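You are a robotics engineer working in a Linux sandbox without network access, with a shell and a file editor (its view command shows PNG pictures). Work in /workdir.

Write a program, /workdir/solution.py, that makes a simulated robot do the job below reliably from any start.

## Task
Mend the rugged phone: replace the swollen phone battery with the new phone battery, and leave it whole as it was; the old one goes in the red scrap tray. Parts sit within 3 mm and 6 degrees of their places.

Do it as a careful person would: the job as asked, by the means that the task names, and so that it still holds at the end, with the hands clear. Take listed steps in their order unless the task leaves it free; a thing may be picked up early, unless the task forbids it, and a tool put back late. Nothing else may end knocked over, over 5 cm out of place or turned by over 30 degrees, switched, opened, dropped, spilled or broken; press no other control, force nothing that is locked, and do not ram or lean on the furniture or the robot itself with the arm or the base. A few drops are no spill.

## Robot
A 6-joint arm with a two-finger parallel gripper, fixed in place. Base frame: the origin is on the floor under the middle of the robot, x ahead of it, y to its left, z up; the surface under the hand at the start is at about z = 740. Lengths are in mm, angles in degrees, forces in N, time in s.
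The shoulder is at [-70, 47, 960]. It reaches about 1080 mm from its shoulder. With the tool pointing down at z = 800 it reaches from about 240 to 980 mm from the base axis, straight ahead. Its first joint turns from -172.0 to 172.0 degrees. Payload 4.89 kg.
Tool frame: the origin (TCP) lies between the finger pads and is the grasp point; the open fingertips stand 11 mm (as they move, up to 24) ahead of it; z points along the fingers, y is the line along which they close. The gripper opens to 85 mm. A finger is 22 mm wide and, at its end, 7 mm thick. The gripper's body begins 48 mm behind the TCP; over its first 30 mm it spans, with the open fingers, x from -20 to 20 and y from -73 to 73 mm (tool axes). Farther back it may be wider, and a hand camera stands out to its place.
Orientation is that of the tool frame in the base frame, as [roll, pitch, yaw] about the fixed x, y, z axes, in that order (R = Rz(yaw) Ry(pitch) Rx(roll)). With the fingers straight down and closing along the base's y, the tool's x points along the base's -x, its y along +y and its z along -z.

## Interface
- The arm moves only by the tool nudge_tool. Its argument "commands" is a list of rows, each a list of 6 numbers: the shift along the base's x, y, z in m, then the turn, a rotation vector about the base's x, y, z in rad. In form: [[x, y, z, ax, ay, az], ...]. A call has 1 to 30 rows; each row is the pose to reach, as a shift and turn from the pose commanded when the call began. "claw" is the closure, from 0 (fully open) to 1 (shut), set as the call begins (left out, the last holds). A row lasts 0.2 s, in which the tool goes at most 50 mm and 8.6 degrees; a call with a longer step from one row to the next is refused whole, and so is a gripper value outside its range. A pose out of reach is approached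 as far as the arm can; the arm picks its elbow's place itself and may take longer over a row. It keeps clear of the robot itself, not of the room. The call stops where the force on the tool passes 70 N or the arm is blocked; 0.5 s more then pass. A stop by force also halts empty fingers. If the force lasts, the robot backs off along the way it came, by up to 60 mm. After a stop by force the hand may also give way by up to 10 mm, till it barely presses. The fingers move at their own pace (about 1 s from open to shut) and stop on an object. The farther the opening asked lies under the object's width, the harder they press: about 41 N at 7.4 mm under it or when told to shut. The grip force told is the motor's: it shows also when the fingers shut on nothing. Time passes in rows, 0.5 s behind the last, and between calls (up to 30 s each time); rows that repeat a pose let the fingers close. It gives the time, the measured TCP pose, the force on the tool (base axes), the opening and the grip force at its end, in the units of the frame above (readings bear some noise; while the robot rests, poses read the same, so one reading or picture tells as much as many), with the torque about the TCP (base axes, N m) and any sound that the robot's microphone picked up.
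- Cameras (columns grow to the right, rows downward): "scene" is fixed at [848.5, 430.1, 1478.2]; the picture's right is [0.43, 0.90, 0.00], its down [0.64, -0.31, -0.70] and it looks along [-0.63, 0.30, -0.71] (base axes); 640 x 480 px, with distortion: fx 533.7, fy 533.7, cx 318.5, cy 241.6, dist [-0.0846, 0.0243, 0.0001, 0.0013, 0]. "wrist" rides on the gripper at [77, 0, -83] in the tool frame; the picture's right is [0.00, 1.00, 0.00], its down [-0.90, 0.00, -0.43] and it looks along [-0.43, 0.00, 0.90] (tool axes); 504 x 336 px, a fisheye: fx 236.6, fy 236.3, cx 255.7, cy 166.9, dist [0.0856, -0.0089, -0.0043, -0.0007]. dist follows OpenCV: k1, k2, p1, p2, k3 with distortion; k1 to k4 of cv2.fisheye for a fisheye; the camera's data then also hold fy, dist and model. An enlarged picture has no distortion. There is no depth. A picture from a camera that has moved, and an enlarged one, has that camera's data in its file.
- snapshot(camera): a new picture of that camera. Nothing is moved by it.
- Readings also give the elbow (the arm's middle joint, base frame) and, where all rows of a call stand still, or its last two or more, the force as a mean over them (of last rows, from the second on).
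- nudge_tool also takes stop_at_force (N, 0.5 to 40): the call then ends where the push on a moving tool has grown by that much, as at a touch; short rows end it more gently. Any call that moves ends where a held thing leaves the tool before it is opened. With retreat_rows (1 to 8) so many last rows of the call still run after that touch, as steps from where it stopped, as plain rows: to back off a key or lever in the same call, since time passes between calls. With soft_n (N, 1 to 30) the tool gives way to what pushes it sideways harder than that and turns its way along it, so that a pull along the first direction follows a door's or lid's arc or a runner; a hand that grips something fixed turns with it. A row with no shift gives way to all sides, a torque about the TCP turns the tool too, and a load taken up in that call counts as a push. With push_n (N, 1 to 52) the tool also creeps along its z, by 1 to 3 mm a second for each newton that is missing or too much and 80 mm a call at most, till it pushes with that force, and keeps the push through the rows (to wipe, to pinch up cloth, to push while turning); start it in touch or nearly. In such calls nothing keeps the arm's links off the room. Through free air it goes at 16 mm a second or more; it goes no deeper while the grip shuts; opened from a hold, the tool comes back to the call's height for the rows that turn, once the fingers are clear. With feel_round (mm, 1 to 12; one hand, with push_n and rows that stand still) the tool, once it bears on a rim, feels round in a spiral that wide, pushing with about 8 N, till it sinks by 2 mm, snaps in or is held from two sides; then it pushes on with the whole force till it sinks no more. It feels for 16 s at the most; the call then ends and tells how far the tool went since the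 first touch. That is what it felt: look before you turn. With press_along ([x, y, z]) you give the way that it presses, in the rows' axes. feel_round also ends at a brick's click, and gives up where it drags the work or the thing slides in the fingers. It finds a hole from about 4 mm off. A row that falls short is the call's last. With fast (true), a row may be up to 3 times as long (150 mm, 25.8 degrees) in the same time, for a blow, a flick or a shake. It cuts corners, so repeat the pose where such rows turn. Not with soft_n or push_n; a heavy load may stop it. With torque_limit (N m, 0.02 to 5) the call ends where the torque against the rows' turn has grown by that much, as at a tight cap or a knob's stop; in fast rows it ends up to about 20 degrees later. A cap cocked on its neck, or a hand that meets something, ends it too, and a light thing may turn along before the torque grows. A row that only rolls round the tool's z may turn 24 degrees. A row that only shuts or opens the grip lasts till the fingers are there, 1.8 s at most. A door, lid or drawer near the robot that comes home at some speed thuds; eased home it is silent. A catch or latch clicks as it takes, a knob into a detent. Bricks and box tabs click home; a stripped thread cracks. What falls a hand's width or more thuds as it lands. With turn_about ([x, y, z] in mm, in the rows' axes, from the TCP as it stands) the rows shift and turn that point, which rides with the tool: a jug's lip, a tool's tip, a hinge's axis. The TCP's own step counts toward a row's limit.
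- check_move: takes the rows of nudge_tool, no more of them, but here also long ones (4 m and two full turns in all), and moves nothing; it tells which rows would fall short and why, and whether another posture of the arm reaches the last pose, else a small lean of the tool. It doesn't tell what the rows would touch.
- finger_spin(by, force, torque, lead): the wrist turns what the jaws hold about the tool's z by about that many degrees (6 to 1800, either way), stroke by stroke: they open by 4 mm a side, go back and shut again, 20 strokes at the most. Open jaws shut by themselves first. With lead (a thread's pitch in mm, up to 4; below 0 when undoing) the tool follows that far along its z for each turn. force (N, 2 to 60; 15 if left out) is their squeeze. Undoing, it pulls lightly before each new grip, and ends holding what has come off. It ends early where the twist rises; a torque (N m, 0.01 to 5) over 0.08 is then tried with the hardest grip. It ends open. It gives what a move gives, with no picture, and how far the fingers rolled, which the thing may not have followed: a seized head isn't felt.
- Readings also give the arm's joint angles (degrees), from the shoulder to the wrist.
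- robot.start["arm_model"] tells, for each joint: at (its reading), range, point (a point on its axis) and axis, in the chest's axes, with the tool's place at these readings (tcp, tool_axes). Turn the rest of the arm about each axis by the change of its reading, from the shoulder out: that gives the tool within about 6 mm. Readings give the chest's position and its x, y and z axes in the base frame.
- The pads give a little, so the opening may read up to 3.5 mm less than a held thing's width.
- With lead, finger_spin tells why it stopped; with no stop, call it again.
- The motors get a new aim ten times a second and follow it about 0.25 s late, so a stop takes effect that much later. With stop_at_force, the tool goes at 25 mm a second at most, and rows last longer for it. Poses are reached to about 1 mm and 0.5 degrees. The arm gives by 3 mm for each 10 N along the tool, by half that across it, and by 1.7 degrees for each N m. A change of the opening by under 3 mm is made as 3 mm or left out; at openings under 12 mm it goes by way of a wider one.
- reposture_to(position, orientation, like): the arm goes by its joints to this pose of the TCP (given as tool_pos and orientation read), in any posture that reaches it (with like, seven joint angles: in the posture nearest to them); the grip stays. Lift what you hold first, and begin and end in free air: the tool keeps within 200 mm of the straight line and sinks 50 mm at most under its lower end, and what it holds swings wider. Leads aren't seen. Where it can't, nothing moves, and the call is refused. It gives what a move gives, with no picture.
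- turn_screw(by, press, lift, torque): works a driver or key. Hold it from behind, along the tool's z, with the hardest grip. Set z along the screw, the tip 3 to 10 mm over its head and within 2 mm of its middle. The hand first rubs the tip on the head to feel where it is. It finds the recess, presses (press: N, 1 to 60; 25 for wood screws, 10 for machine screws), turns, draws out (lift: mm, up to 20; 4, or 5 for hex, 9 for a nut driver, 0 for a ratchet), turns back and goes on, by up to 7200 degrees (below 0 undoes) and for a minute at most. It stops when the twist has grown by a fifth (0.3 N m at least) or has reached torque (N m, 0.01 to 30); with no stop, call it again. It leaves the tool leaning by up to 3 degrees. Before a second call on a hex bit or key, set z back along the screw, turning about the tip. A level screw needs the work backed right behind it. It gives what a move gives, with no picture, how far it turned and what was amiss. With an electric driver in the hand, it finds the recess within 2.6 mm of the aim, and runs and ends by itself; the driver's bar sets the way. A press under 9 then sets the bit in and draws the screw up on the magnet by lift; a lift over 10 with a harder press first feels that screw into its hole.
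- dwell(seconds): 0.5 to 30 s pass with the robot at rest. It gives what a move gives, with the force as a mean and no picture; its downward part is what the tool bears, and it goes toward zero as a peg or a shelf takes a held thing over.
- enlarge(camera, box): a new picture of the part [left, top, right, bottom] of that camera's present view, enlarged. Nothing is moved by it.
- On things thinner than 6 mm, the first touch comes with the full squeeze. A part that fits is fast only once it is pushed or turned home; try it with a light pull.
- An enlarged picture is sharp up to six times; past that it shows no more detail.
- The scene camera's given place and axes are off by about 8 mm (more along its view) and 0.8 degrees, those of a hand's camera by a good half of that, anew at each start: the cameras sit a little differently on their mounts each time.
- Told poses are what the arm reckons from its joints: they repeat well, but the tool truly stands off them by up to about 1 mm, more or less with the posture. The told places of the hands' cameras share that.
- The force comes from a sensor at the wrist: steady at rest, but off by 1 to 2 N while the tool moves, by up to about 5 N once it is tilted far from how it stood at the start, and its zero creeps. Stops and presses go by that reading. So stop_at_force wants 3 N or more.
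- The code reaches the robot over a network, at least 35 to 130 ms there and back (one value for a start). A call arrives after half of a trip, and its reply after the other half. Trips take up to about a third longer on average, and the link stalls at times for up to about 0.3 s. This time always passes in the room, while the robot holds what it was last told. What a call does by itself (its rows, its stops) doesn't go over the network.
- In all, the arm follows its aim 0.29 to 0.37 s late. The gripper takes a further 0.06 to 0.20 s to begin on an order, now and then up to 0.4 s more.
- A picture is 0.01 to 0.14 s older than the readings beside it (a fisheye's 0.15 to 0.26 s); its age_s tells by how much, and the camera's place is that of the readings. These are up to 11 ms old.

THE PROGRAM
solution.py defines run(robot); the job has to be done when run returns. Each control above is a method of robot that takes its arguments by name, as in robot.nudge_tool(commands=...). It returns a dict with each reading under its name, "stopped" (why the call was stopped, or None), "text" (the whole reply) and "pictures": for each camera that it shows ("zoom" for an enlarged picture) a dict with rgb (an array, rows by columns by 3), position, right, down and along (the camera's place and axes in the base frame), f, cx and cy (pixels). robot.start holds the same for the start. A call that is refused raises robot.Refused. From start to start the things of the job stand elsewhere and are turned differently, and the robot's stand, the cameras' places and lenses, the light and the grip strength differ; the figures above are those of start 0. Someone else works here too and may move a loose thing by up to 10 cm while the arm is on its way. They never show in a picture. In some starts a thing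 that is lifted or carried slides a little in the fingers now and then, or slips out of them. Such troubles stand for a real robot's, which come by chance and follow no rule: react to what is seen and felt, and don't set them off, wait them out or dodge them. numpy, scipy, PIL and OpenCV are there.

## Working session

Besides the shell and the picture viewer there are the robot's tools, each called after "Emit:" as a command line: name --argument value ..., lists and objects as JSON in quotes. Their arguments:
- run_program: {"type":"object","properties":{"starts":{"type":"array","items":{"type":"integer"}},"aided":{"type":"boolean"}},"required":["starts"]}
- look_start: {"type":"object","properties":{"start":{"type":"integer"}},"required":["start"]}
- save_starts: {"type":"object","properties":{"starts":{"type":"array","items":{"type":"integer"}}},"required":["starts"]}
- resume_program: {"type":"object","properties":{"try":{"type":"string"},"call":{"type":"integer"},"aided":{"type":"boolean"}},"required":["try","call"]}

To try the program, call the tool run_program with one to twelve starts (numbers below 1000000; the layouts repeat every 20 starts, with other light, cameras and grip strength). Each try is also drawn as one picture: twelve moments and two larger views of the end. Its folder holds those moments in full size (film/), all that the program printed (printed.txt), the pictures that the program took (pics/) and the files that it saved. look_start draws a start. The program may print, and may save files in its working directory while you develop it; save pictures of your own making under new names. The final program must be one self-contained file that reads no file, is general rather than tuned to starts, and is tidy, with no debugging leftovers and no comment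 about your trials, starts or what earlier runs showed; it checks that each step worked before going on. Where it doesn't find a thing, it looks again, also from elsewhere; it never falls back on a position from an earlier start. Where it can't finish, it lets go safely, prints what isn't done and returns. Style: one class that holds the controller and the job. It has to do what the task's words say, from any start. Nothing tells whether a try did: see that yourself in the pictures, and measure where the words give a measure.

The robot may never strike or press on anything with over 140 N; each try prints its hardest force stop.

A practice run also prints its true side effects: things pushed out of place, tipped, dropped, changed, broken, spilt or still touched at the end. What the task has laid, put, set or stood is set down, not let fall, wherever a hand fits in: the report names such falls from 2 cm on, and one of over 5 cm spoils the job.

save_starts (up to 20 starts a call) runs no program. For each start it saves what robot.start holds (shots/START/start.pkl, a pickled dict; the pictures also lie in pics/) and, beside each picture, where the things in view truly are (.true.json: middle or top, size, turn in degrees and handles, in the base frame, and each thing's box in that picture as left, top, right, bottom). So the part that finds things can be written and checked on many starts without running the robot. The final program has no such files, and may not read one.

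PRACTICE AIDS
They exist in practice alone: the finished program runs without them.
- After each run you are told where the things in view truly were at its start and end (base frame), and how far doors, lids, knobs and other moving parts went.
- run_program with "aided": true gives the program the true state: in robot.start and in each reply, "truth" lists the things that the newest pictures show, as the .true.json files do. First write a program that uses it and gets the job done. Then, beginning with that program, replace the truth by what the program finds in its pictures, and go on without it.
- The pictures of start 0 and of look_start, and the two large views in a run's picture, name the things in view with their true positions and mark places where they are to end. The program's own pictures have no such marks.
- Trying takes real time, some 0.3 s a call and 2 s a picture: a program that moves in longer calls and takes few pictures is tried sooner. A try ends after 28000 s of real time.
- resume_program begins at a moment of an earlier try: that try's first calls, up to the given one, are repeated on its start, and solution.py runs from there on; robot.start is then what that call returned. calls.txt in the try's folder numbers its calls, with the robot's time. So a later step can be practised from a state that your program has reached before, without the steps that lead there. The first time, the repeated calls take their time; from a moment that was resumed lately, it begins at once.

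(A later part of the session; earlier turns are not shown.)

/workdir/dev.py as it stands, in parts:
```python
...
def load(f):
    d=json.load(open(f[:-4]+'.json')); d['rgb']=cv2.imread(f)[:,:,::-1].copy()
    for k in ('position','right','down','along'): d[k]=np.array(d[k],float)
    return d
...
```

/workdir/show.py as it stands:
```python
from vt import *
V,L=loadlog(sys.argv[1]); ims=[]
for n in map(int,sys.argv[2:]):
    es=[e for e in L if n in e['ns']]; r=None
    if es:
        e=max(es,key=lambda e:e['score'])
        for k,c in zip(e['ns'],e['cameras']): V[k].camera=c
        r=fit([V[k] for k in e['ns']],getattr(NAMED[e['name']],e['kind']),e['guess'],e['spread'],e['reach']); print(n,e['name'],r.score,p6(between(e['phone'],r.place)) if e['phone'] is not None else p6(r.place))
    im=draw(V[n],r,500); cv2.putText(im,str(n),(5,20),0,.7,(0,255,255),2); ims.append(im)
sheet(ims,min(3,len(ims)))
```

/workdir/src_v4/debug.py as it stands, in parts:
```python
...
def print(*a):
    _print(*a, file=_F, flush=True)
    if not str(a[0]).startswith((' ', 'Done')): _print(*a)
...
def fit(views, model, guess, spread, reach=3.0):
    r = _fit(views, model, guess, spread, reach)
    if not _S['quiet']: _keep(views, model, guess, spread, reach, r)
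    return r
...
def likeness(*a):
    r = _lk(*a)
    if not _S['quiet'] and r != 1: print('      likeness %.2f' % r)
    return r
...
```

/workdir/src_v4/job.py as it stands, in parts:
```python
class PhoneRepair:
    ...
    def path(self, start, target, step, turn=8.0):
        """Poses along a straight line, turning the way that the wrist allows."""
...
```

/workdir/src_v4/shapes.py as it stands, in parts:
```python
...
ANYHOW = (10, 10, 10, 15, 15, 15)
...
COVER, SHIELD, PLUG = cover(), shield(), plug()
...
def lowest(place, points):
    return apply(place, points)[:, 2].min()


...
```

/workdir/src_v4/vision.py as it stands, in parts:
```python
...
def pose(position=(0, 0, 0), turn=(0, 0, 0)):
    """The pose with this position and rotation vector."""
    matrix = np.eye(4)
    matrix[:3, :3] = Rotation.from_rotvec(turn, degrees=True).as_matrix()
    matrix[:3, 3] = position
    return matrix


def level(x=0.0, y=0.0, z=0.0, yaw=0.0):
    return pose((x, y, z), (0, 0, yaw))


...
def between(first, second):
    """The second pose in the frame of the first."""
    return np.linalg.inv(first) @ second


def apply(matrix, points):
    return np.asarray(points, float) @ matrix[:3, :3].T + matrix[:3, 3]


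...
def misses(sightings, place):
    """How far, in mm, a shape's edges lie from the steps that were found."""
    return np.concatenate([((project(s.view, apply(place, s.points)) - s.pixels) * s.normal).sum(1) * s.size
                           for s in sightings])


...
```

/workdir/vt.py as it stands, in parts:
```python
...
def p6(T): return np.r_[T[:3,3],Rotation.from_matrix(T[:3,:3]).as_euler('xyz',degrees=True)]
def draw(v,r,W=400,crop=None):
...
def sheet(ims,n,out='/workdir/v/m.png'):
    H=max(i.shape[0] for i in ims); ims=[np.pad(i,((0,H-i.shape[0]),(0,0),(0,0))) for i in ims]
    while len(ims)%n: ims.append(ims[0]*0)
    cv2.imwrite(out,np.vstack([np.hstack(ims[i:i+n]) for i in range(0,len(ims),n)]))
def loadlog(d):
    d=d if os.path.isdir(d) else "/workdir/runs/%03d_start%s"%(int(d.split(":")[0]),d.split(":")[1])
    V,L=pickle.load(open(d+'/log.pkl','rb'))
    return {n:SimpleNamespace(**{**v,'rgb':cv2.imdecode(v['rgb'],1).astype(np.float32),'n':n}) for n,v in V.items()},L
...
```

View /workdir/runs/024_start146/film.png

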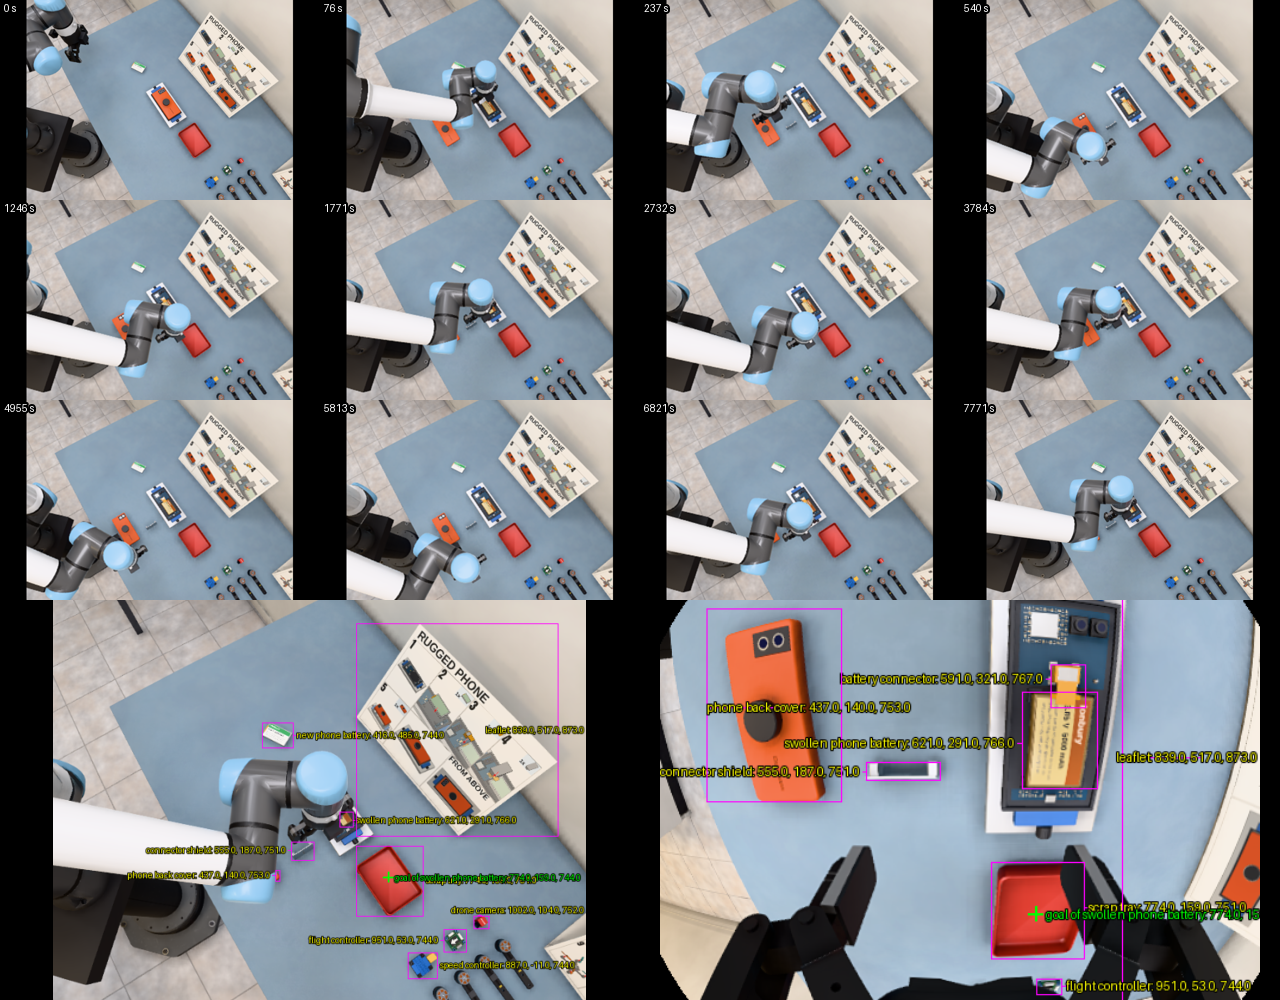

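```bash
cd /workdir && cat vt.py; grep -A1 "fallen" runs/024_start146/log.txt | grep hull | cut -c1-140 | awk '{print}' | sort -k12 -n -r | head -12; time python3 show.py 024:146 19 20 21 22 23 24
```

```text
import json, glob, sys, time, pickle, os
R_=lambda n: open('/workdir/src/%s.py'%n).read(); exec(R_('vision').replace('#SHAPES',R_('shapes'))+R_('vision2')+(R_('job') if os.environ.get('JOB') else ''))
cv2.setNumThreads(1)
np.set_printoptions(suppress=True,precision=2,linewidth=200)
def p6(T): return np.r_[T[:3,3],Rotation.from_matrix(T[:3,:3]).as_euler('xyz',degrees=True)]
def draw(v,r,W=400,crop=None):
    im=v.rgb[:,:,::-1].astype(np.uint8); o=np.zeros(2); k=W/im.shape[1]
    if crop is not None:
        c=project(v,crop[0]); h=crop[1]/pixel_size(v,crop[0]); o=c-h; k=W/(2*h)
    im=cv2.warpAffine(im,np.array([[k,0,-o[0]*k],[0,k,-o[1]*k]]),(W,W),flags=cv2.INTER_CUBIC)
    for s in (r.sightings if r is not None else []):
        if s.view is not v: continue
        for u,w,e in zip(project(v,apply(r.place,s.points)),s.weight,misses([s],r.place)):
            cv2.circle(im,tuple(np.round((u-o)*k*16).astype(int)),18,(0,255,0) if w>.5 and abs(e)<max(.22,1.25*s.size) else (255,0,255),-1,cv2.LINE_AA,4)
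    return im
def sheet(ims,n,out='/workdir/v/m.png'):
    H=max(i.shape[0] for i in ims); ims=[np.pad(i,((0,H-i.shape[0]),(0,0),(0,0))) for i in ims]
    while len(ims)%n: ims.append(ims[0]*0)
    cv2.imwrite(out,np.vstack([np.hstack(ims[i:i+n]) for i in range(0,len(ims),n)]))
def loadlog(d):
    d=d if os.path.isdir(d) else "/workdir/runs/%03d_start%s"%(int(d.split(":")[0]),d.split(":")[1])
    V,L=pickle.load(open(d+'/log.pkl','rb'))
    return {n:SimpleNamespace(**{**v,'rgb':cv2.imdecode(v['rgb'],1).astype(np.float32),'n':n}) for n,v in V.items()},L
NAMED={t.name:t for t in THINGS}
      fit connector shield hull pic [999, 1000, 1001] 10 score 0.05 [1.47, -214.44, 14.16, 53.64, 25.81, 141.7]
      fit connector shield hull pic [996, 997, 998] 10 score 0.09 [46.54, -129.45, -16.24, 14.02, 31.8, -173.86]
      fit connector shield hull pic [993, 994, 995] 10 score 0.09 [60.93, -120.14, -14.28, 0.22, 35.14, 179.34]
      fit connector shield hull pic [990, 991, 992] 10 score 0.24 [39.78, -119.44, -14.37, 7.36, -43.16, 173.3]
      fit connector shield hull pic [99, 100, 101] 10 score 0.20 [9.57, -6.38, 10.38, 1.46, 0.39, 90.11]
      fit connector shield hull pic [987, 988, 989] 10 score 0.19 [82.6, -6.07, 9.89, 10.62, -71.9, 170.25]
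      fit connector shield hull pic [984, 985, 986] 10 score 0.21 [9.82, -6.12, 10.29, -1.02, -0.63, -89.84]
      fit connector shield hull pic [981, 982, 983] 10 score 0.18 [97.03, 1.4, 11.04, -7.59, -79.55, 6.59]
      fit connector shield hull pic [978, 979, 980] 10 score 0.07 [70.31, -238.79, 1.32, -178.8, 80.78, -178.76]
      fit connector shield hull pic [975, 976, 977] 10 score 0.15 [-68.95, -241.48, -1.03, -12.85, 13.26, -3.25]
      fit connector shield hull pic [972, 973, 974] 10 score 0.15 [32.2, -287.68, -4.67, -0.69, -79.6, -89.34]
      fit connector shield hull pic [969, 970, 971] 10 score 0.08 [158.19, -28.76, 6.39, -119.1, -13.67, -170.6]bash:  6849 Killed                     python3 show.py 024:146 19 20 21 22 23 24

real	0m41.747s
user	0m8.446s
sys	0m11.889s
```

```bash
cd /workdir && mkdir -p keep146 && python3 - <<'E'
import pickle
V,L=pickle.load(open('runs/024_start146/log.pkl','rb'))
keep={n:v for n,v in V.items() if n<30}
# also a few later surveys that saw it
import numpy as np
L2=[e for e in L if max(e['ns'])<30]
more=[e for e in L if e['kind']=='hull' and max(e['ns'])>=30 and np.linalg.norm((np.linalg.inv(e['phone'])@e['place'])[:2,3]-[48,-120])<20][:14]
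for e in more:
    for n in e['ns']: keep[n]=V[n]
    print(e['ns'],round(e['score'],2))
pickle.dump((keep,L2+more),open('keep146/log.pkl','wb'))
E
python3 show.py keep146 19 20 21 22 23 24; du -sh runs; df -h /workdir | tail -1; nproc; free -g
```

```text
[105, 106, 107] 0.29
[108, 109, 110] 0.32
[111, 112, 113] 0.09
[130, 131, 132] 0.26
[133, 134, 135] 0.46
[215, 216, 217] 0.24
[218, 219, 220] 0.06
[221, 222, 223] 0.13
[240, 241, 242] 0.29
[243, 244, 245] 0.3
[326, 327, 328] 0.24
[329, 330, 331] 0.14
[332, 333, 334] 0.04
[351, 352, 353] 0.33
19 connector shield 0.620231037653705 [  47.7  -119.56  -16.57    0.95   61.43    0.92]
20 connector shield 0.620231037653705 [  47.7  -119.56  -16.57    0.95   61.43    0.92]
21 connector shield 0.620231037653705 [  47.7  -119.56  -16.57    0.95   61.43    0.92]
22 connector shield 0.523321132232828 [  42.62 -119.26  -13.96    5.83   82.89    6.12]
23 connector shield 0.523321132232828 [  42.62 -119.26  -13.96    5.83   82.89    6.12]
24 connector shield 0.523321132232828 [  42.62 -119.26  -13.96    5.83   82.89    6.12]
5.8G	runs
/dev/vda        252G  7.3G   74G   9% /
2
               total        used        free      shared  buff/cache   available
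Mem:               3           0           2           0           0           3
Swap:              0           0           0
```

View /workdir/v/m.png

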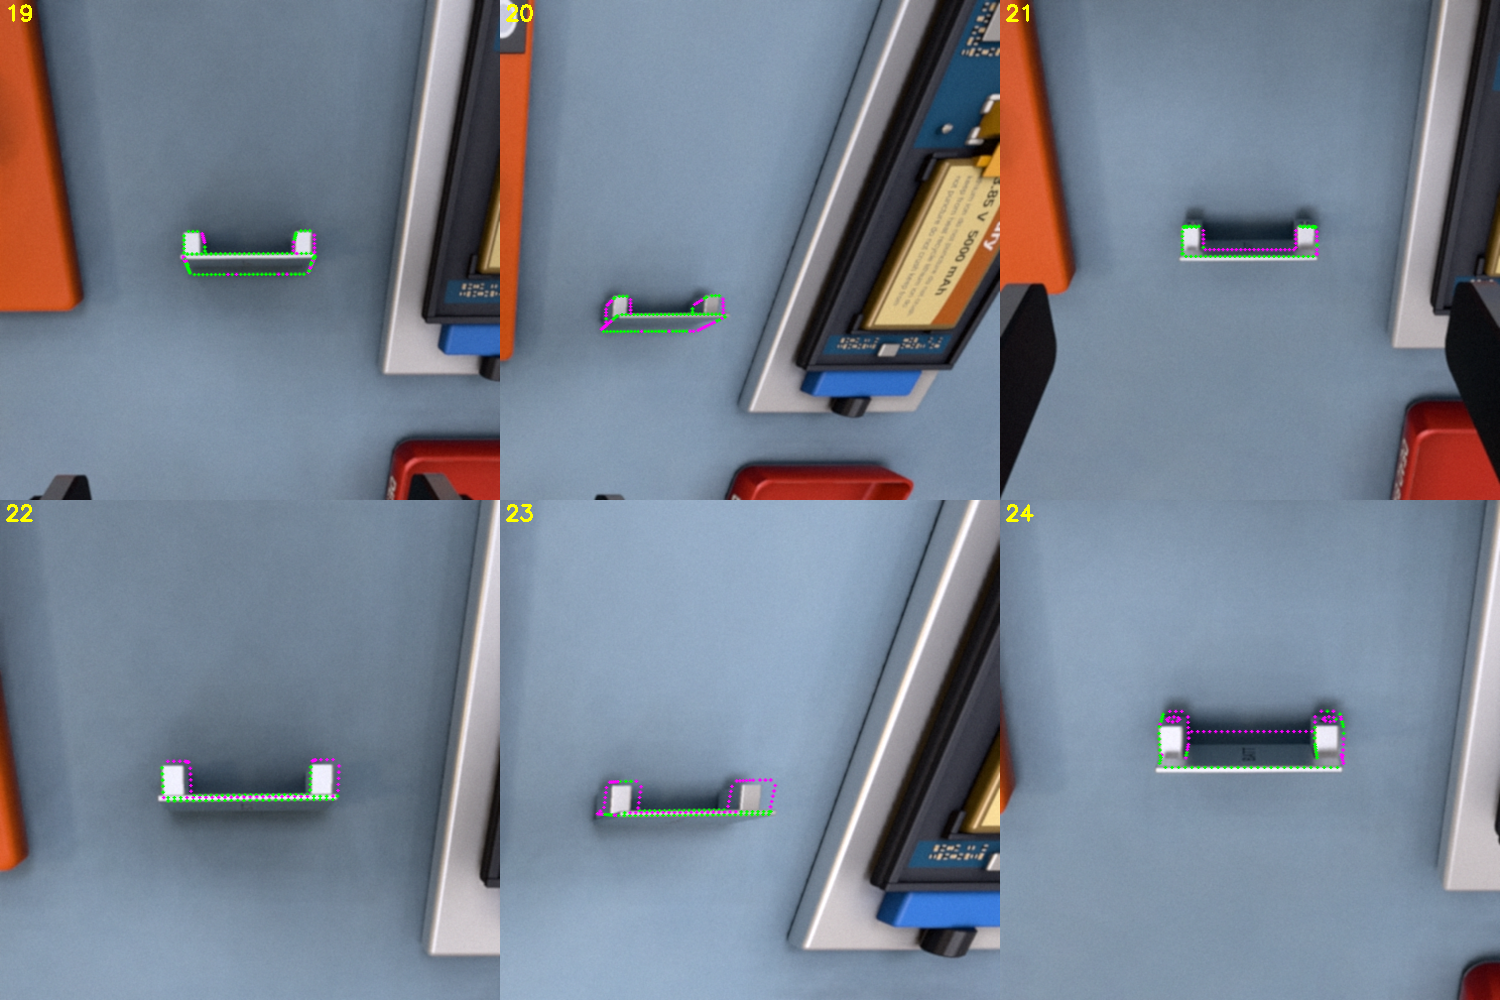

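```bash
cd /workdir && cat > t20.py <<'E'
from vt import *
V,L=loadlog('keep146')
for e in [e for e in L if e['kind']=='hull'][1:]:
    for k,c in zip(e['ns'],e['cameras']): V[k].camera=c
    vs=[V[k] for k in e['ns']]
    g=e['phone']@pose((44.5,-120,-12.3))@pose(turn=(0,-104,0))@pose(turn=(180,0,0))
    g=e['phone']@pose((44.5,-120,-12.3))@level(yaw=180)@pose(turn=(0,-76,0))
    r=fit(vs,SHIELD.hull,g,ANYHOW,4); r=fit(vs,SHIELD.hull,r.place,ANYHOW,2)
    print(e['ns'],round(r.score,2),p6(between(e['phone'],r.place)),[round(likeness(v,SHIELD,r.place),2) for v in vs],[round(likeness(v,SHIELD,r.place@level(yaw=180)),2) for v in vs])
    if e['ns'][0]==22: sheet([draw(v,r,500) for v in vs],3)
E
python3 t20.py
```

```text
[19, 20, 21] 0.64 [  43.39 -119.95  -15.29   -4.65  -80.5  -174.88] [0.41, 0.17, 0.38] [0.12, 0.11, 0.32]
[22, 23, 24] 0.61 [  43.15 -120.02  -14.28    1.41  -80.78  178.76] [0.24, 0.02, 0.4] [0.22, 0.09, 0.38]
[105, 106, 107] 0.57 [  45.38 -119.96  -15.37    1.47  -71.97  178.36] [0.56, 0.19, 1.26] [0.46, 0.11, 0.65]
[108, 109, 110] 0.51 [  45.42 -120.5   -12.58   -3.71  -69.12 -176.78] [0.96, 0.68, 0.33] [0.53, 0.66, 0.36]
[111, 112, 113] 0.55 [  43.09 -119.63  -14.33   -1.48  -80.74 -178.34] [0.07, 0.09, 0.23] [0.13, 0.1, 0.15]
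[130, 131, 132] 0.6 [  43.19 -119.88  -14.36    3.43  -80.95  176.79] [0.37, 0.15, 0.33] [0.14, 0.12, 0.35]
[133, 134, 135] 0.66 [  43.4  -119.84  -14.44    1.98  -80.45  178.31] [0.32, 0.03, 0.46] [0.17, 0.02, 0.41]
[215, 216, 217] 0.61 [  44.81 -119.98  -14.01    0.14  -69.43 -179.92] [0.64, 0.16, 0.89] [0.46, 0.11, 0.61]
[218, 219, 220] 0.61 [  44.86 -120.77  -12.12    1.11  -71.7   179.05] [0.9, 1.06, 0.23] [0.57, 0.66, 0.23]
[221, 222, 223] 0.59 [  43.24 -119.73  -14.79   -1.7   -80.87 -178.04] [0.1, 0.03, 0.18] [0.16, 0.07, 0.17]
[240, 241, 242] 0.6 [  43.08 -119.94  -13.55   -2.59  -80.86 -177.06] [0.15, 0.08, 0.31] [0.29, 0.02, 0.33]
[243, 244, 245] 0.62 [  43.17 -119.69  -14.6    -1.77  -80.77 -177.91] [0.28, 0.04, 0.39] [0.28, 0.09, 0.36]
[326, 327, 328] 0.61 [  45.16 -120.02  -14.37    0.61  -68.64  179.32] [0.26, 0.09, 0.81] [0.13, 0.01, 0.7]
[329, 330, 331] 0.57 [  44.98 -120.    -14.56   -0.18  -69.73 -179.76] [1.11, 0.83, 0.65] [0.65, 0.6, 0.55]
[332, 333, 334] 0.59 [  42.94 -119.52  -14.43    1.87  -80.11  177.68] [0.32, 0.11, 0.27] [0.02, 0.06, 0.27]
[351, 352, 353] 0.6 [  43.04 -119.8   -14.36   -2.08  -81.06 -177.66] [0.32, 0.03, 0.33] [0.3, 0.06, 0.28]
```

View /workdir/v/m.png

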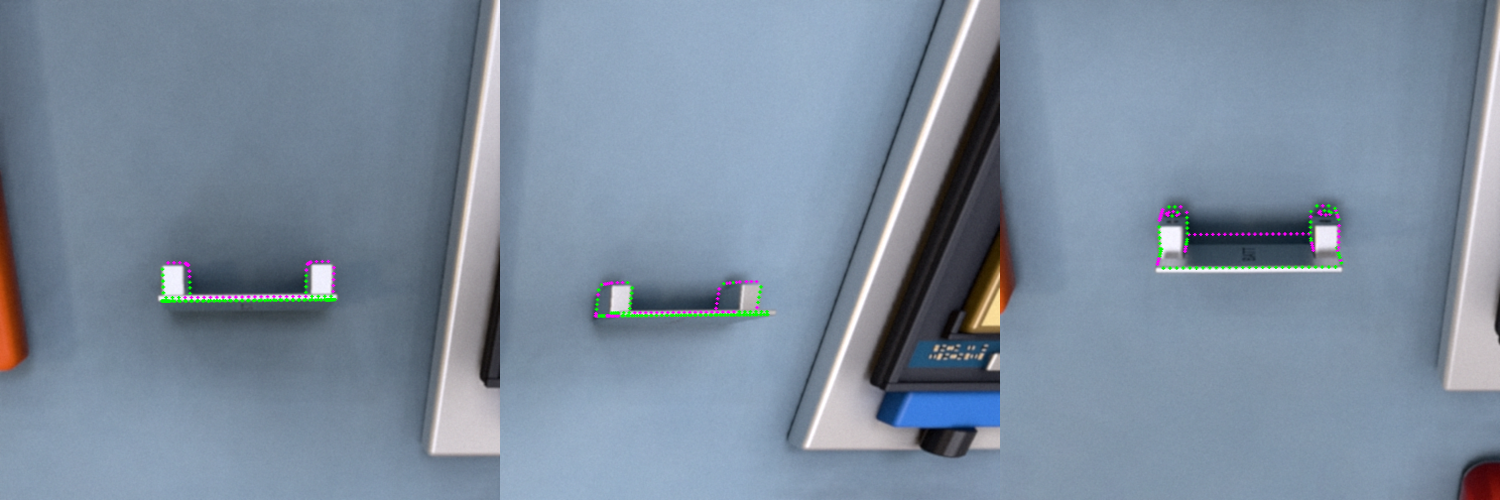

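```bash
cd /workdir && cat > t21.py <<'E'
from vt import *
V,L=loadlog('keep146')
H=[e for e in L if e['kind']=='hull'][1:]
for e in H:
    for k,c in zip(e['ns'],e['cameras']): V[k].camera=c
vs=[V[k] for k in (22,23,24,105,106,107,108,109,110,133,134,135)]
e=H[0]
for t in (-70,-76,-80):
  for x in (44,46):
    g=e['phone']@pose((x,-120,-12.3))@level(yaw=180)@pose(turn=(0,t,0))
    r=fit(vs,SHIELD.hull,g,ANYHOW,2); r=fit(vs,SHIELD.hull,r.place,ANYHOW,1.2)
    print(round(r.score,2),p6(between(e['phone'],r.place)),lowest(between(e['phone'],r.place),SHIELD.corners),[round(float(s.weight@(np.abs(misses([s],r.place))<.5)/len(s.weight)),2) for s in r.sightings])
sheet([draw(v,r,500,(apply(r.place,SHIELD.middle),36)) for v in vs],4)
E
python3 t21.py
```

```text
0.51 [  44.7  -119.98  -14.54    0.27  -71.88  179.61] -24.090997799795034 [0.73, 0.67, 0.84, 0.6, 0.49, 0.7, 0.65, 0.55, 0.77, 0.47, 0.65, 0.81]
0.39 [  45.22 -120.15  -13.66   -0.67  -75.45 -178.98] -23.46595554717895 [0.72, 0.59, 0.87, 0.8, 0.4, 0.86, 0.68, 0.51, 0.76, 0.4, 0.61, 0.83]
0.38 [  45.21 -120.15  -13.66   -0.66  -75.45 -178.99] -23.46282734551842 [0.72, 0.59, 0.87, 0.8, 0.39, 0.85, 0.68, 0.5, 0.76, 0.4, 0.61, 0.83]
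0.39 [  45.22 -120.15  -13.66   -0.68  -75.45 -178.97] -23.46778325773876 [0.72, 0.59, 0.87, 0.78, 0.4, 0.86, 0.68, 0.5, 0.76, 0.39, 0.61, 0.84]
0.39 [  45.22 -120.15  -13.66   -0.68  -75.44 -178.97] -23.467387861432293 [0.72, 0.59, 0.87, 0.78, 0.4, 0.86, 0.68, 0.5, 0.76, 0.39, 0.61, 0.84]
0.39 [  45.22 -120.15  -13.66   -0.69  -75.44 -178.95] -23.47001742397969 [0.72, 0.59, 0.87, 0.78, 0.4, 0.85, 0.68, 0.5, 0.76, 0.39, 0.61, 0.84]
```

View /workdir/v/m.png

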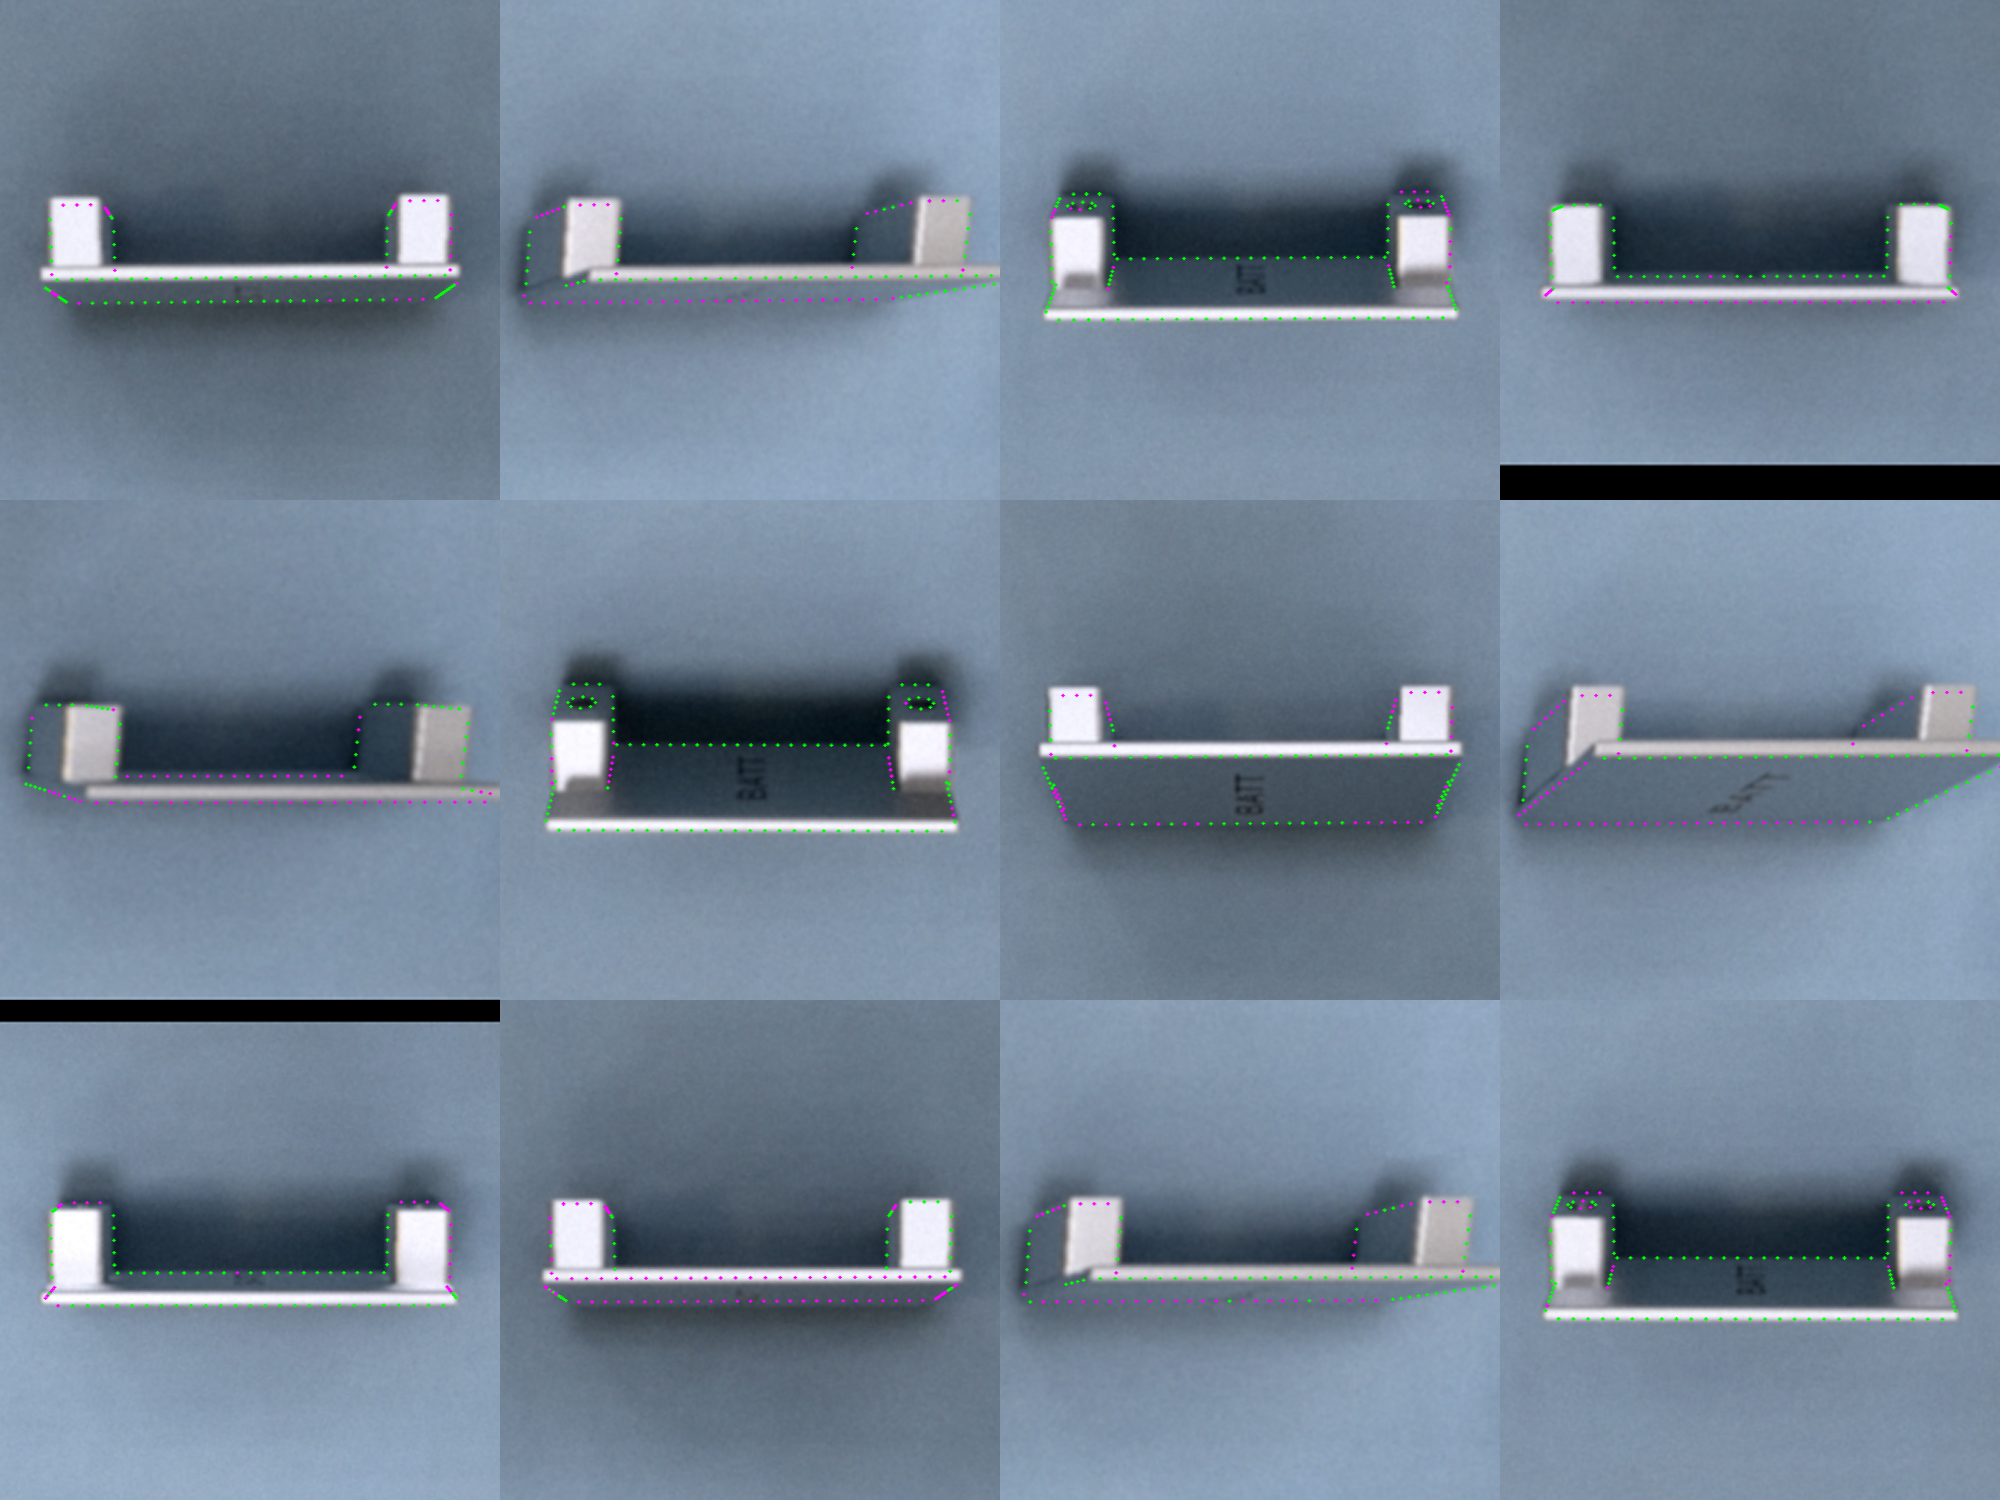

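```bash
cd /workdir && ls *.py; cat > mkset.py <<'E'
import pickle,glob,os,numpy as np,re
out=[]
for d in sorted(glob.glob('runs/0*_start*'))+['keep146']:
    if d=='runs/024_start146' or not os.path.exists(d+'/log.pkl'): continue
    if d!='keep146' and int(d[5:8])<14: continue
    if os.path.getsize(d+'/log.pkl')>6e8: print('skip',d); continue
    V,L=pickle.load(open(d+'/log.pkl','rb'))
    for e in L:
        if e.get('kind')=='hull' and e['name']=='connector shield' and len(e['ns'])==3:
            vs=[{**V[k],'camera':c} for k,c in zip(e['ns'],e['cameras'])]
            out.append(dict(run=d,e=e,vs=vs))
pickle.dump(out,open('shieldset.pkl','wb'))
from scipy.spatial.transform import Rotation
for i,o in enumerate(out):
    T=np.linalg.inv(o['e']['phone'])@o['e']['place']
    print(i,o['run'],o['e']['ns'],round(o['e']['score'],2),np.round(T[:3,3],1),'tilt',round(np.degrees(np.arccos(T[2,2]))),'xup',round(T[2,0],2),'zdir',np.round(T[:2,2],1))
E
python3 mkset.py
```

```text
ba.py
build.py
dev.py
dv.py
e1.py
e2.py
e3.py
e4.py
e5.py
e6.py
lib.py
mont.py
rep.py
rv.py
show.py
solution.py
st.py
st2.py
t1.py
t10.py
t11.py
t12.py
t13.py
t14.py
t15.py
t16.py
t17.py
t2.py
t20.py
t21.py
t3.py
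t4.py
t5.py
t6.py
t7.py
t8.py
t9.py
tune.py
vt.py
0 runs/019_start0 [16, 17, 18] 0.18 [-46.5 -40.2  11.2] tilt 85 xup -0.9 zdir [-0.2 -1. ]
1 runs/019_start0 [75, 76, 77] 0.79 [ -23.  -103.   -19.7] tilt 48 xup -0.74 zdir [0.7 0.1]
2 runs/019_start0 [221, 222, 223] 0.93 [-50.1 -67.3 -14.9] tilt 14 xup -0.01 zdir [ 0.  -0.2]
3 runs/019_start3 [16, 17, 18] 0.86 [-60.1 -82.8 -10.4] tilt 179 xup 0.01 zdir [-0.  0.]
4 runs/019_start3 [20, 21, 22] 0.85 [-69.9 -82.5 -10. ] tilt 180 xup 0.0 zdir [-0.  0.]
5 runs/019_start3 [24, 25, 26] 0.87 [-67.3 -82.6  -9.4] tilt 179 xup 0.01 zdir [-0.  0.]
6 runs/019_start3 [28, 29, 30] 0.86 [-72.7 -82.1 -10. ] tilt 180 xup 0.0 zdir [-0.  0.]
7 runs/019_start3 [32, 33, 34] 0.88 [-70.7 -82.2  -9.5] tilt 179 xup 0.01 zdir [-0.  0.]
8 runs/019_start3 [36, 37, 38] 0.83 [-73.6 -82.3  -9.4] tilt 180 xup 0.01 zdir [-0.  0.]
9 runs/019_start3 [40, 41, 42] 0.84 [-73.6 -82.4  -9.3] tilt 179 xup 0.01 zdir [-0.  0.]
10 runs/019_start3 [44, 45, 46] 0.87 [-78.3 -82.2  -9.5] tilt 179 xup 0.01 zdir [-0.  0.]
11 runs/019_start3 [48, 49, 50] 0.89 [-80.3 -82.3  -9.9] tilt 179 xup 0.01 zdir [-0.  0.]
12 runs/019_start3 [52, 53, 54] 0.87 [-85.5 -81.7 -10.2] tilt 180 xup 0.0 zdir [-0.  0.]
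13 runs/019_start3 [56, 57, 58] 0.84 [-92.3 -82.2  -9.8] tilt 180 xup 0.0 zdir [-0.  0.]
14 runs/019_start4 [79, 80, 81] 0.29 [17.9 -7.9 22.5] tilt 16 xup -0.03 zdir [ 0.3 -0. ]
15 runs/019_start4 [136, 137, 138] 0.85 [-13.9 -13.7   7. ] tilt 9 xup -0.05 zdir [ 0.  -0.2]
16 runs/019_start5 [16, 17, 18] 0.93 [-27.3 -42.   -8.4] tilt 28 xup 0.12 zdir [ 0.1 -0.5]
17 runs/019_start5 [72, 73, 74] 0.95 [-54.8 -58.   -7.7] tilt 30 xup 0.25 zdir [ 0.  -0.5]
18 runs/019_start6 [16, 17, 18] 0.94 [ -6.5 -44.5  -6.2] tilt 35 xup 0.03 zdir [ 0.1 -0.6]
19 runs/019_start6 [66, 67, 68] 0.95 [-54.3 -99.5 -22.5] tilt 1 xup -0.02 zdir [ 0. -0.]
20 runs/019_start7 [16, 17, 18] 0.91 [ 16.8 -88.8  -9.7] tilt 180 xup 0.0 zdir [0. 0.]
21 runs/019_start7 [20, 21, 22] 0.86 [ -51.8 -134.4   -9.4] tilt 179 xup 0.01 zdir [0. 0.]
22 runs/019_start7 [23, 24, 25] 0.59 [-129.2 -120.3  -10.7] tilt 83 xup 0.99 zdir [ 1. -0.]
23 runs/019_start7 [26, 27, 28] 1.0 [-116.7 -120.1  -21.7] tilt 2 xup 0.03 zdir [0. 0.]
24 runs/020_start10 [16, 17, 18] 0.9 [ 16.5 -44.9  -6.9] tilt 34 xup 0.04 zdir [-0.  -0.6]
25 runs/020_start10 [20, 21, 22] 0.96 [ 15.9 -45.1  -6.4] tilt 34 xup -0.01 zdir [ 0.  -0.6]
26 runs/020_start10 [92, 93, 94] 0.9 [ -31.6 -110.3   -9.1] tilt 180 xup -0.01 zdir [-0. -0.]
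27 runs/020_start10 [95, 96, 97] 0.85 [  29.3 -120.8   -9.6] tilt 180 xup 0.01 zdir [0. 0.]
28 runs/020_start10 [98, 99, 100] 0.51 [  15.1 -119.2  -14.1] tilt 81 xup -0.99 zdir [1. 0.]
29 runs/020_start11 [16, 17, 18] 0.96 [-22.9  -5.7   0.4] tilt 1 xup -0.02 zdir [ 0. -0.]
30 runs/020_start11 [60, 61, 62] 0.98 [ -24.4 -100.4  -22.4] tilt 1 xup -0.03 zdir [0. 0.]
31 runs/020_start12 [16, 17, 18] 0.94 [-20.9 -14.7   7. ] tilt 8 xup -0.01 zdir [ 0.  -0.1]
32 runs/020_start12 [118, 119, 120] 0.2 [ 19.1 -18.8  17.8] tilt 8 xup -0.09 zdir [ 0.1 -0.1]
33 runs/020_start12 [121, 122, 123] 0.86 [-18.6 -15.5   7.5] tilt 8 xup 0.02 zdir [ 0.  -0.1]
34 runs/020_start13 [16, 17, 18] 0.92 [ -24.8 -111.6  -19.6] tilt 48 xup -0.75 zdir [0.7 0.2]
35 runs/020_start13 [74, 75, 76] 0.86 [-58.9 -86.5 -19.1] tilt 48 xup -0.75 zdir [0.7 0.1]
36 runs/020_start13 [77, 78, 79] 0.97 [   1.6 -121.7  -22.5] tilt 2 xup -0.04 zdir [ 0. -0.]
37 runs/020_start14 [16, 17, 18] 0.86 [-11.8 -21.3   2.2] tilt 25 xup -0.01 zdir [-0.  -0.4]
38 runs/020_start14 [81, 82, 83] 0.86 [-16.9 -78.9 -22.4] tilt 2 xup 0.04 zdir [ 0. -0.]
39 runs/020_start3 [16, 17, 18] 0.9 [-103.1 -111.2  -22.9] tilt 1 xup -0.0 zdir [ 0. -0.]
40 runs/020_start3 [87, 88, 89] 0.93 [-56.8 -47.9 -10.2] tilt 26 xup 0.01 zdir [ 0.  -0.4]
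41 runs/020_start8 [16, 17, 18] 0.92 [-23.4 -39.6  -8.8] tilt 28 xup -0.01 zdir [ 0.  -0.5]
42 runs/020_start8 [70, 71, 72] 0.9 [ 77.9 -80.4 -21.7] tilt 7 xup -0.13 zdir [ 0.1 -0.1]
43 runs/020_start9 [16, 17, 18] 0.74 [-26.1 -40.1  -7.9] tilt 29 xup -0.07 zdir [ 0.  -0.5]
44 runs/024_start140 [16, 17, 18] 0.93 [-23.9 -39.9  -8.5] tilt 28 xup -0.04 zdir [ 0.  -0.5]
45 runs/024_start140 [20, 21, 22] 0.89 [-23.7 -40.   -8.6] tilt 28 xup -0.04 zdir [ 0.  -0.5]
46 runs/024_start140 [77, 78, 79] 0.11 [-48.5 -51.6  12.9] tilt 114 xup 0.8 zdir [-0.2 -0.9]
47 runs/024_start140 [80, 81, 82] 0.79 [  27.7 -108.2  -18.8] tilt 49 xup -0.75 zdir [ 0.7 -0.1]
48 runs/024_start144 [16, 17, 18] 0.95 [-18.3 -39.5  -8.3] tilt 28 xup 0.03 zdir [ 0.  -0.5]
49 runs/024_start144 [20, 21, 22] 0.95 [-18.4 -39.7  -8.2] tilt 28 xup 0.03 zdir [ 0.  -0.5]
50 runs/024_start144 [70, 71, 72] 0.28 [15.7 -5.7 12.9] tilt 56 xup -0.83 zdir [ 0.  -0.8]
51 runs/024_start144 [73, 74, 75] 0.12 [-49.9 -32.6  18. ] tilt 103 xup -0.8 zdir [-0.2 -1. ]
52 runs/024_start144 [126, 127, 128] 0.82 [-107.9  -98.8   -9.3] tilt 180 xup -0.0 zdir [0. 0.]
53 runs/024_start144 [129, 130, 131] 0.87 [ -24.3 -120.5   -9. ] tilt 179 xup 0.02 zdir [-0.  0.]
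54 runs/024_start144 [132, 133, 134] 0.79 [ -14.9 -119.4  -12.9] tilt 75 xup 0.96 zdir [-1. -0.]
55 runs/024_start147 [16, 17, 18] 0.85 [ 63.7 -97.6 -13.9] tilt 74 xup 0.96 zdir [-0.  1.]
56 runs/024_start147 [67, 68, 69] 0.94 [-34.9 -44.5  -8.9] tilt 27 xup -0.01 zdir [ 0.  -0.5]
57 runs/024_start153 [16, 17, 18] 0.87 [-85.2 -90.9  -9.3] tilt 179 xup -0.02 zdir [0. 0.]
58 runs/024_start153 [20, 21, 22] 0.87 [-137.9 -118.3   -9.3] tilt 180 xup -0.0 zdir [ 0. -0.]
59 runs/024_start153 [23, 24, 25] 0.86 [ -18.  -121.6   -9.5] tilt 179 xup -0.01 zdir [-0. -0.]
60 runs/024_start153 [26, 27, 28] 0.43 [ -31.9 -123.   -10. ] tilt 83 xup 0.99 zdir [1. 0.]
61 runs/024_start153 [29, 30, 31] 0.51 [ -31.3 -122.1  -11.1] tilt 82 xup 0.99 zdir [1. 0.]
62 runs/024_start153 [36, 37, 38] 0.99 [ -18.2 -121.8  -22. ] tilt 2 xup 0.03 zdir [0. 0.]
63 runs/024_start153 [91, 92, 93] 0.9 [ -17.2 -122.   -20.4] tilt 47 xup -0.73 zdir [-0.7  0. ]
64 runs/024_start153 [97, 98, 99] 0.95 [-50.7 -78.9 -21.3] tilt 5 xup 0.08 zdir [-0.1 -0.1]
65 runs/024_start155 [16, 17, 18] 0.96 [-13.8 -36.3  -6.7] tilt 31 xup 0.09 zdir [ 0.  -0.5]
66 runs/024_start155 [70, 71, 72] 0.93 [-18.4 -68.3  -9.6] tilt 179 xup 0.01 zdir [0. 0.]
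67 runs/024_start155 [73, 74, 75] 0.91 [ -89.4 -120.3   -9.6] tilt 180 xup -0.0 zdir [-0.  0.]
68 runs/024_start155 [76, 77, 78] 0.56 [-101.9 -119.3  -11. ] tilt 82 xup 0.99 zdir [ 1. -0.]
69 runs/024_start157 [16, 17, 18] 0.88 [ 15.8 -96.6  -9.6] tilt 179 xup 0.01 zdir [-0.  0.]
70 runs/024_start157 [20, 21, 22] 0.91 [  31.1 -169.4   -9.5] tilt 179 xup 0.02 zdir [-0.  0.]
71 runs/024_start157 [23, 24, 25] 0.79 [ 108.9 -120.2  -12.9] tilt 75 xup 0.96 zdir [-1. -0.]
72 runs/024_start177 [16, 17, 18] 0.97 [ -26.6 -107.7  -22.3] tilt 1 xup -0.01 zdir [ 0. -0.]
73 runs/024_start177 [84, 85, 86] 0.15 [-52.9 -52.6  14.4] tilt 114 xup -0.81 zdir [ 0.2 -0.9]
74 runs/024_start177 [87, 88, 89] 0.7 [ -29.2 -108.   -20.9] tilt 46 xup -0.72 zdir [0.7 0. ]
75 keep146 [16, 17, 18] 0.86 [  -5.5 -112.7  -10.2] tilt 180 xup -0.0 zdir [0. 0.]
76 keep146 [19, 20, 21] 0.28 [  47.7 -119.6  -16.5] tilt 62 xup -0.88 zdir [ 0.9 -0. ]
77 keep146 [22, 23, 24] 0.35 [  42.6 -119.3  -14. ] tilt 83 xup -0.99 zdir [1. 0.]
78 keep146 [105, 106, 107] 0.29 [  40.  -119.5  -14.7] tilt 42 xup 0.67 zdir [0.7 0. ]
79 keep146 [108, 109, 110] 0.32 [  62.1 -120.3  -13.3] tilt 85 xup -1.0 zdir [-1. -0.]
80 keep146 [111, 112, 113] 0.09 [  55.  -132.8   -2. ] tilt 90 xup 0.88 zdir [-0.9  0.4]
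81 keep146 [130, 131, 132] 0.26 [  47.7 -119.2  -15.5] tilt 61 xup -0.87 zdir [ 0.9 -0. ]
82 keep146 [133, 134, 135] 0.46 [  45.3 -120.1  -15.2] tilt 71 xup 0.95 zdir [ 0.9 -0. ]
83 keep146 [215, 216, 217] 0.24 [  41.1 -119.8  -16.8] tilt 45 xup 0.71 zdir [0.7 0. ]
84 keep146 [218, 219, 220] 0.06 [  67.4 -121.2    2.8] tilt 74 xup 0.41 zdir [-0.9  0.4]
85 keep146 [221, 222, 223] 0.13 [  60.1 -119.7  -11.7] tilt 81 xup 0.99 zdir [-1. -0.]
86 keep146 [240, 241, 242] 0.29 [  47.1 -120.   -14.2] tilt 62 xup 0.88 zdir [0.9 0. ]
87 keep146 [243, 244, 245] 0.3 [  42.5 -119.8  -10.4] tilt 81 xup 0.98 zdir [1. 0.]
88 keep146 [326, 327, 328] 0.24 [  40.8 -119.7  -16.3] tilt 45 xup 0.7 zdir [0.7 0. ]
89 keep146 [329, 330, 331] 0.14 [  62.4 -119.7  -13.2] tilt 86 xup -1.0 zdir [-1. -0.]
90 keep146 [332, 333, 334] 0.04 [  36.5 -134.4   -4.9] tilt 46 xup 0.14 zdir [0.6 0.4]
91 keep146 [351, 352, 353] 0.33 [  47.2 -120.8  -15.4] tilt 62 xup -0.88 zdir [0.9 0. ]
```

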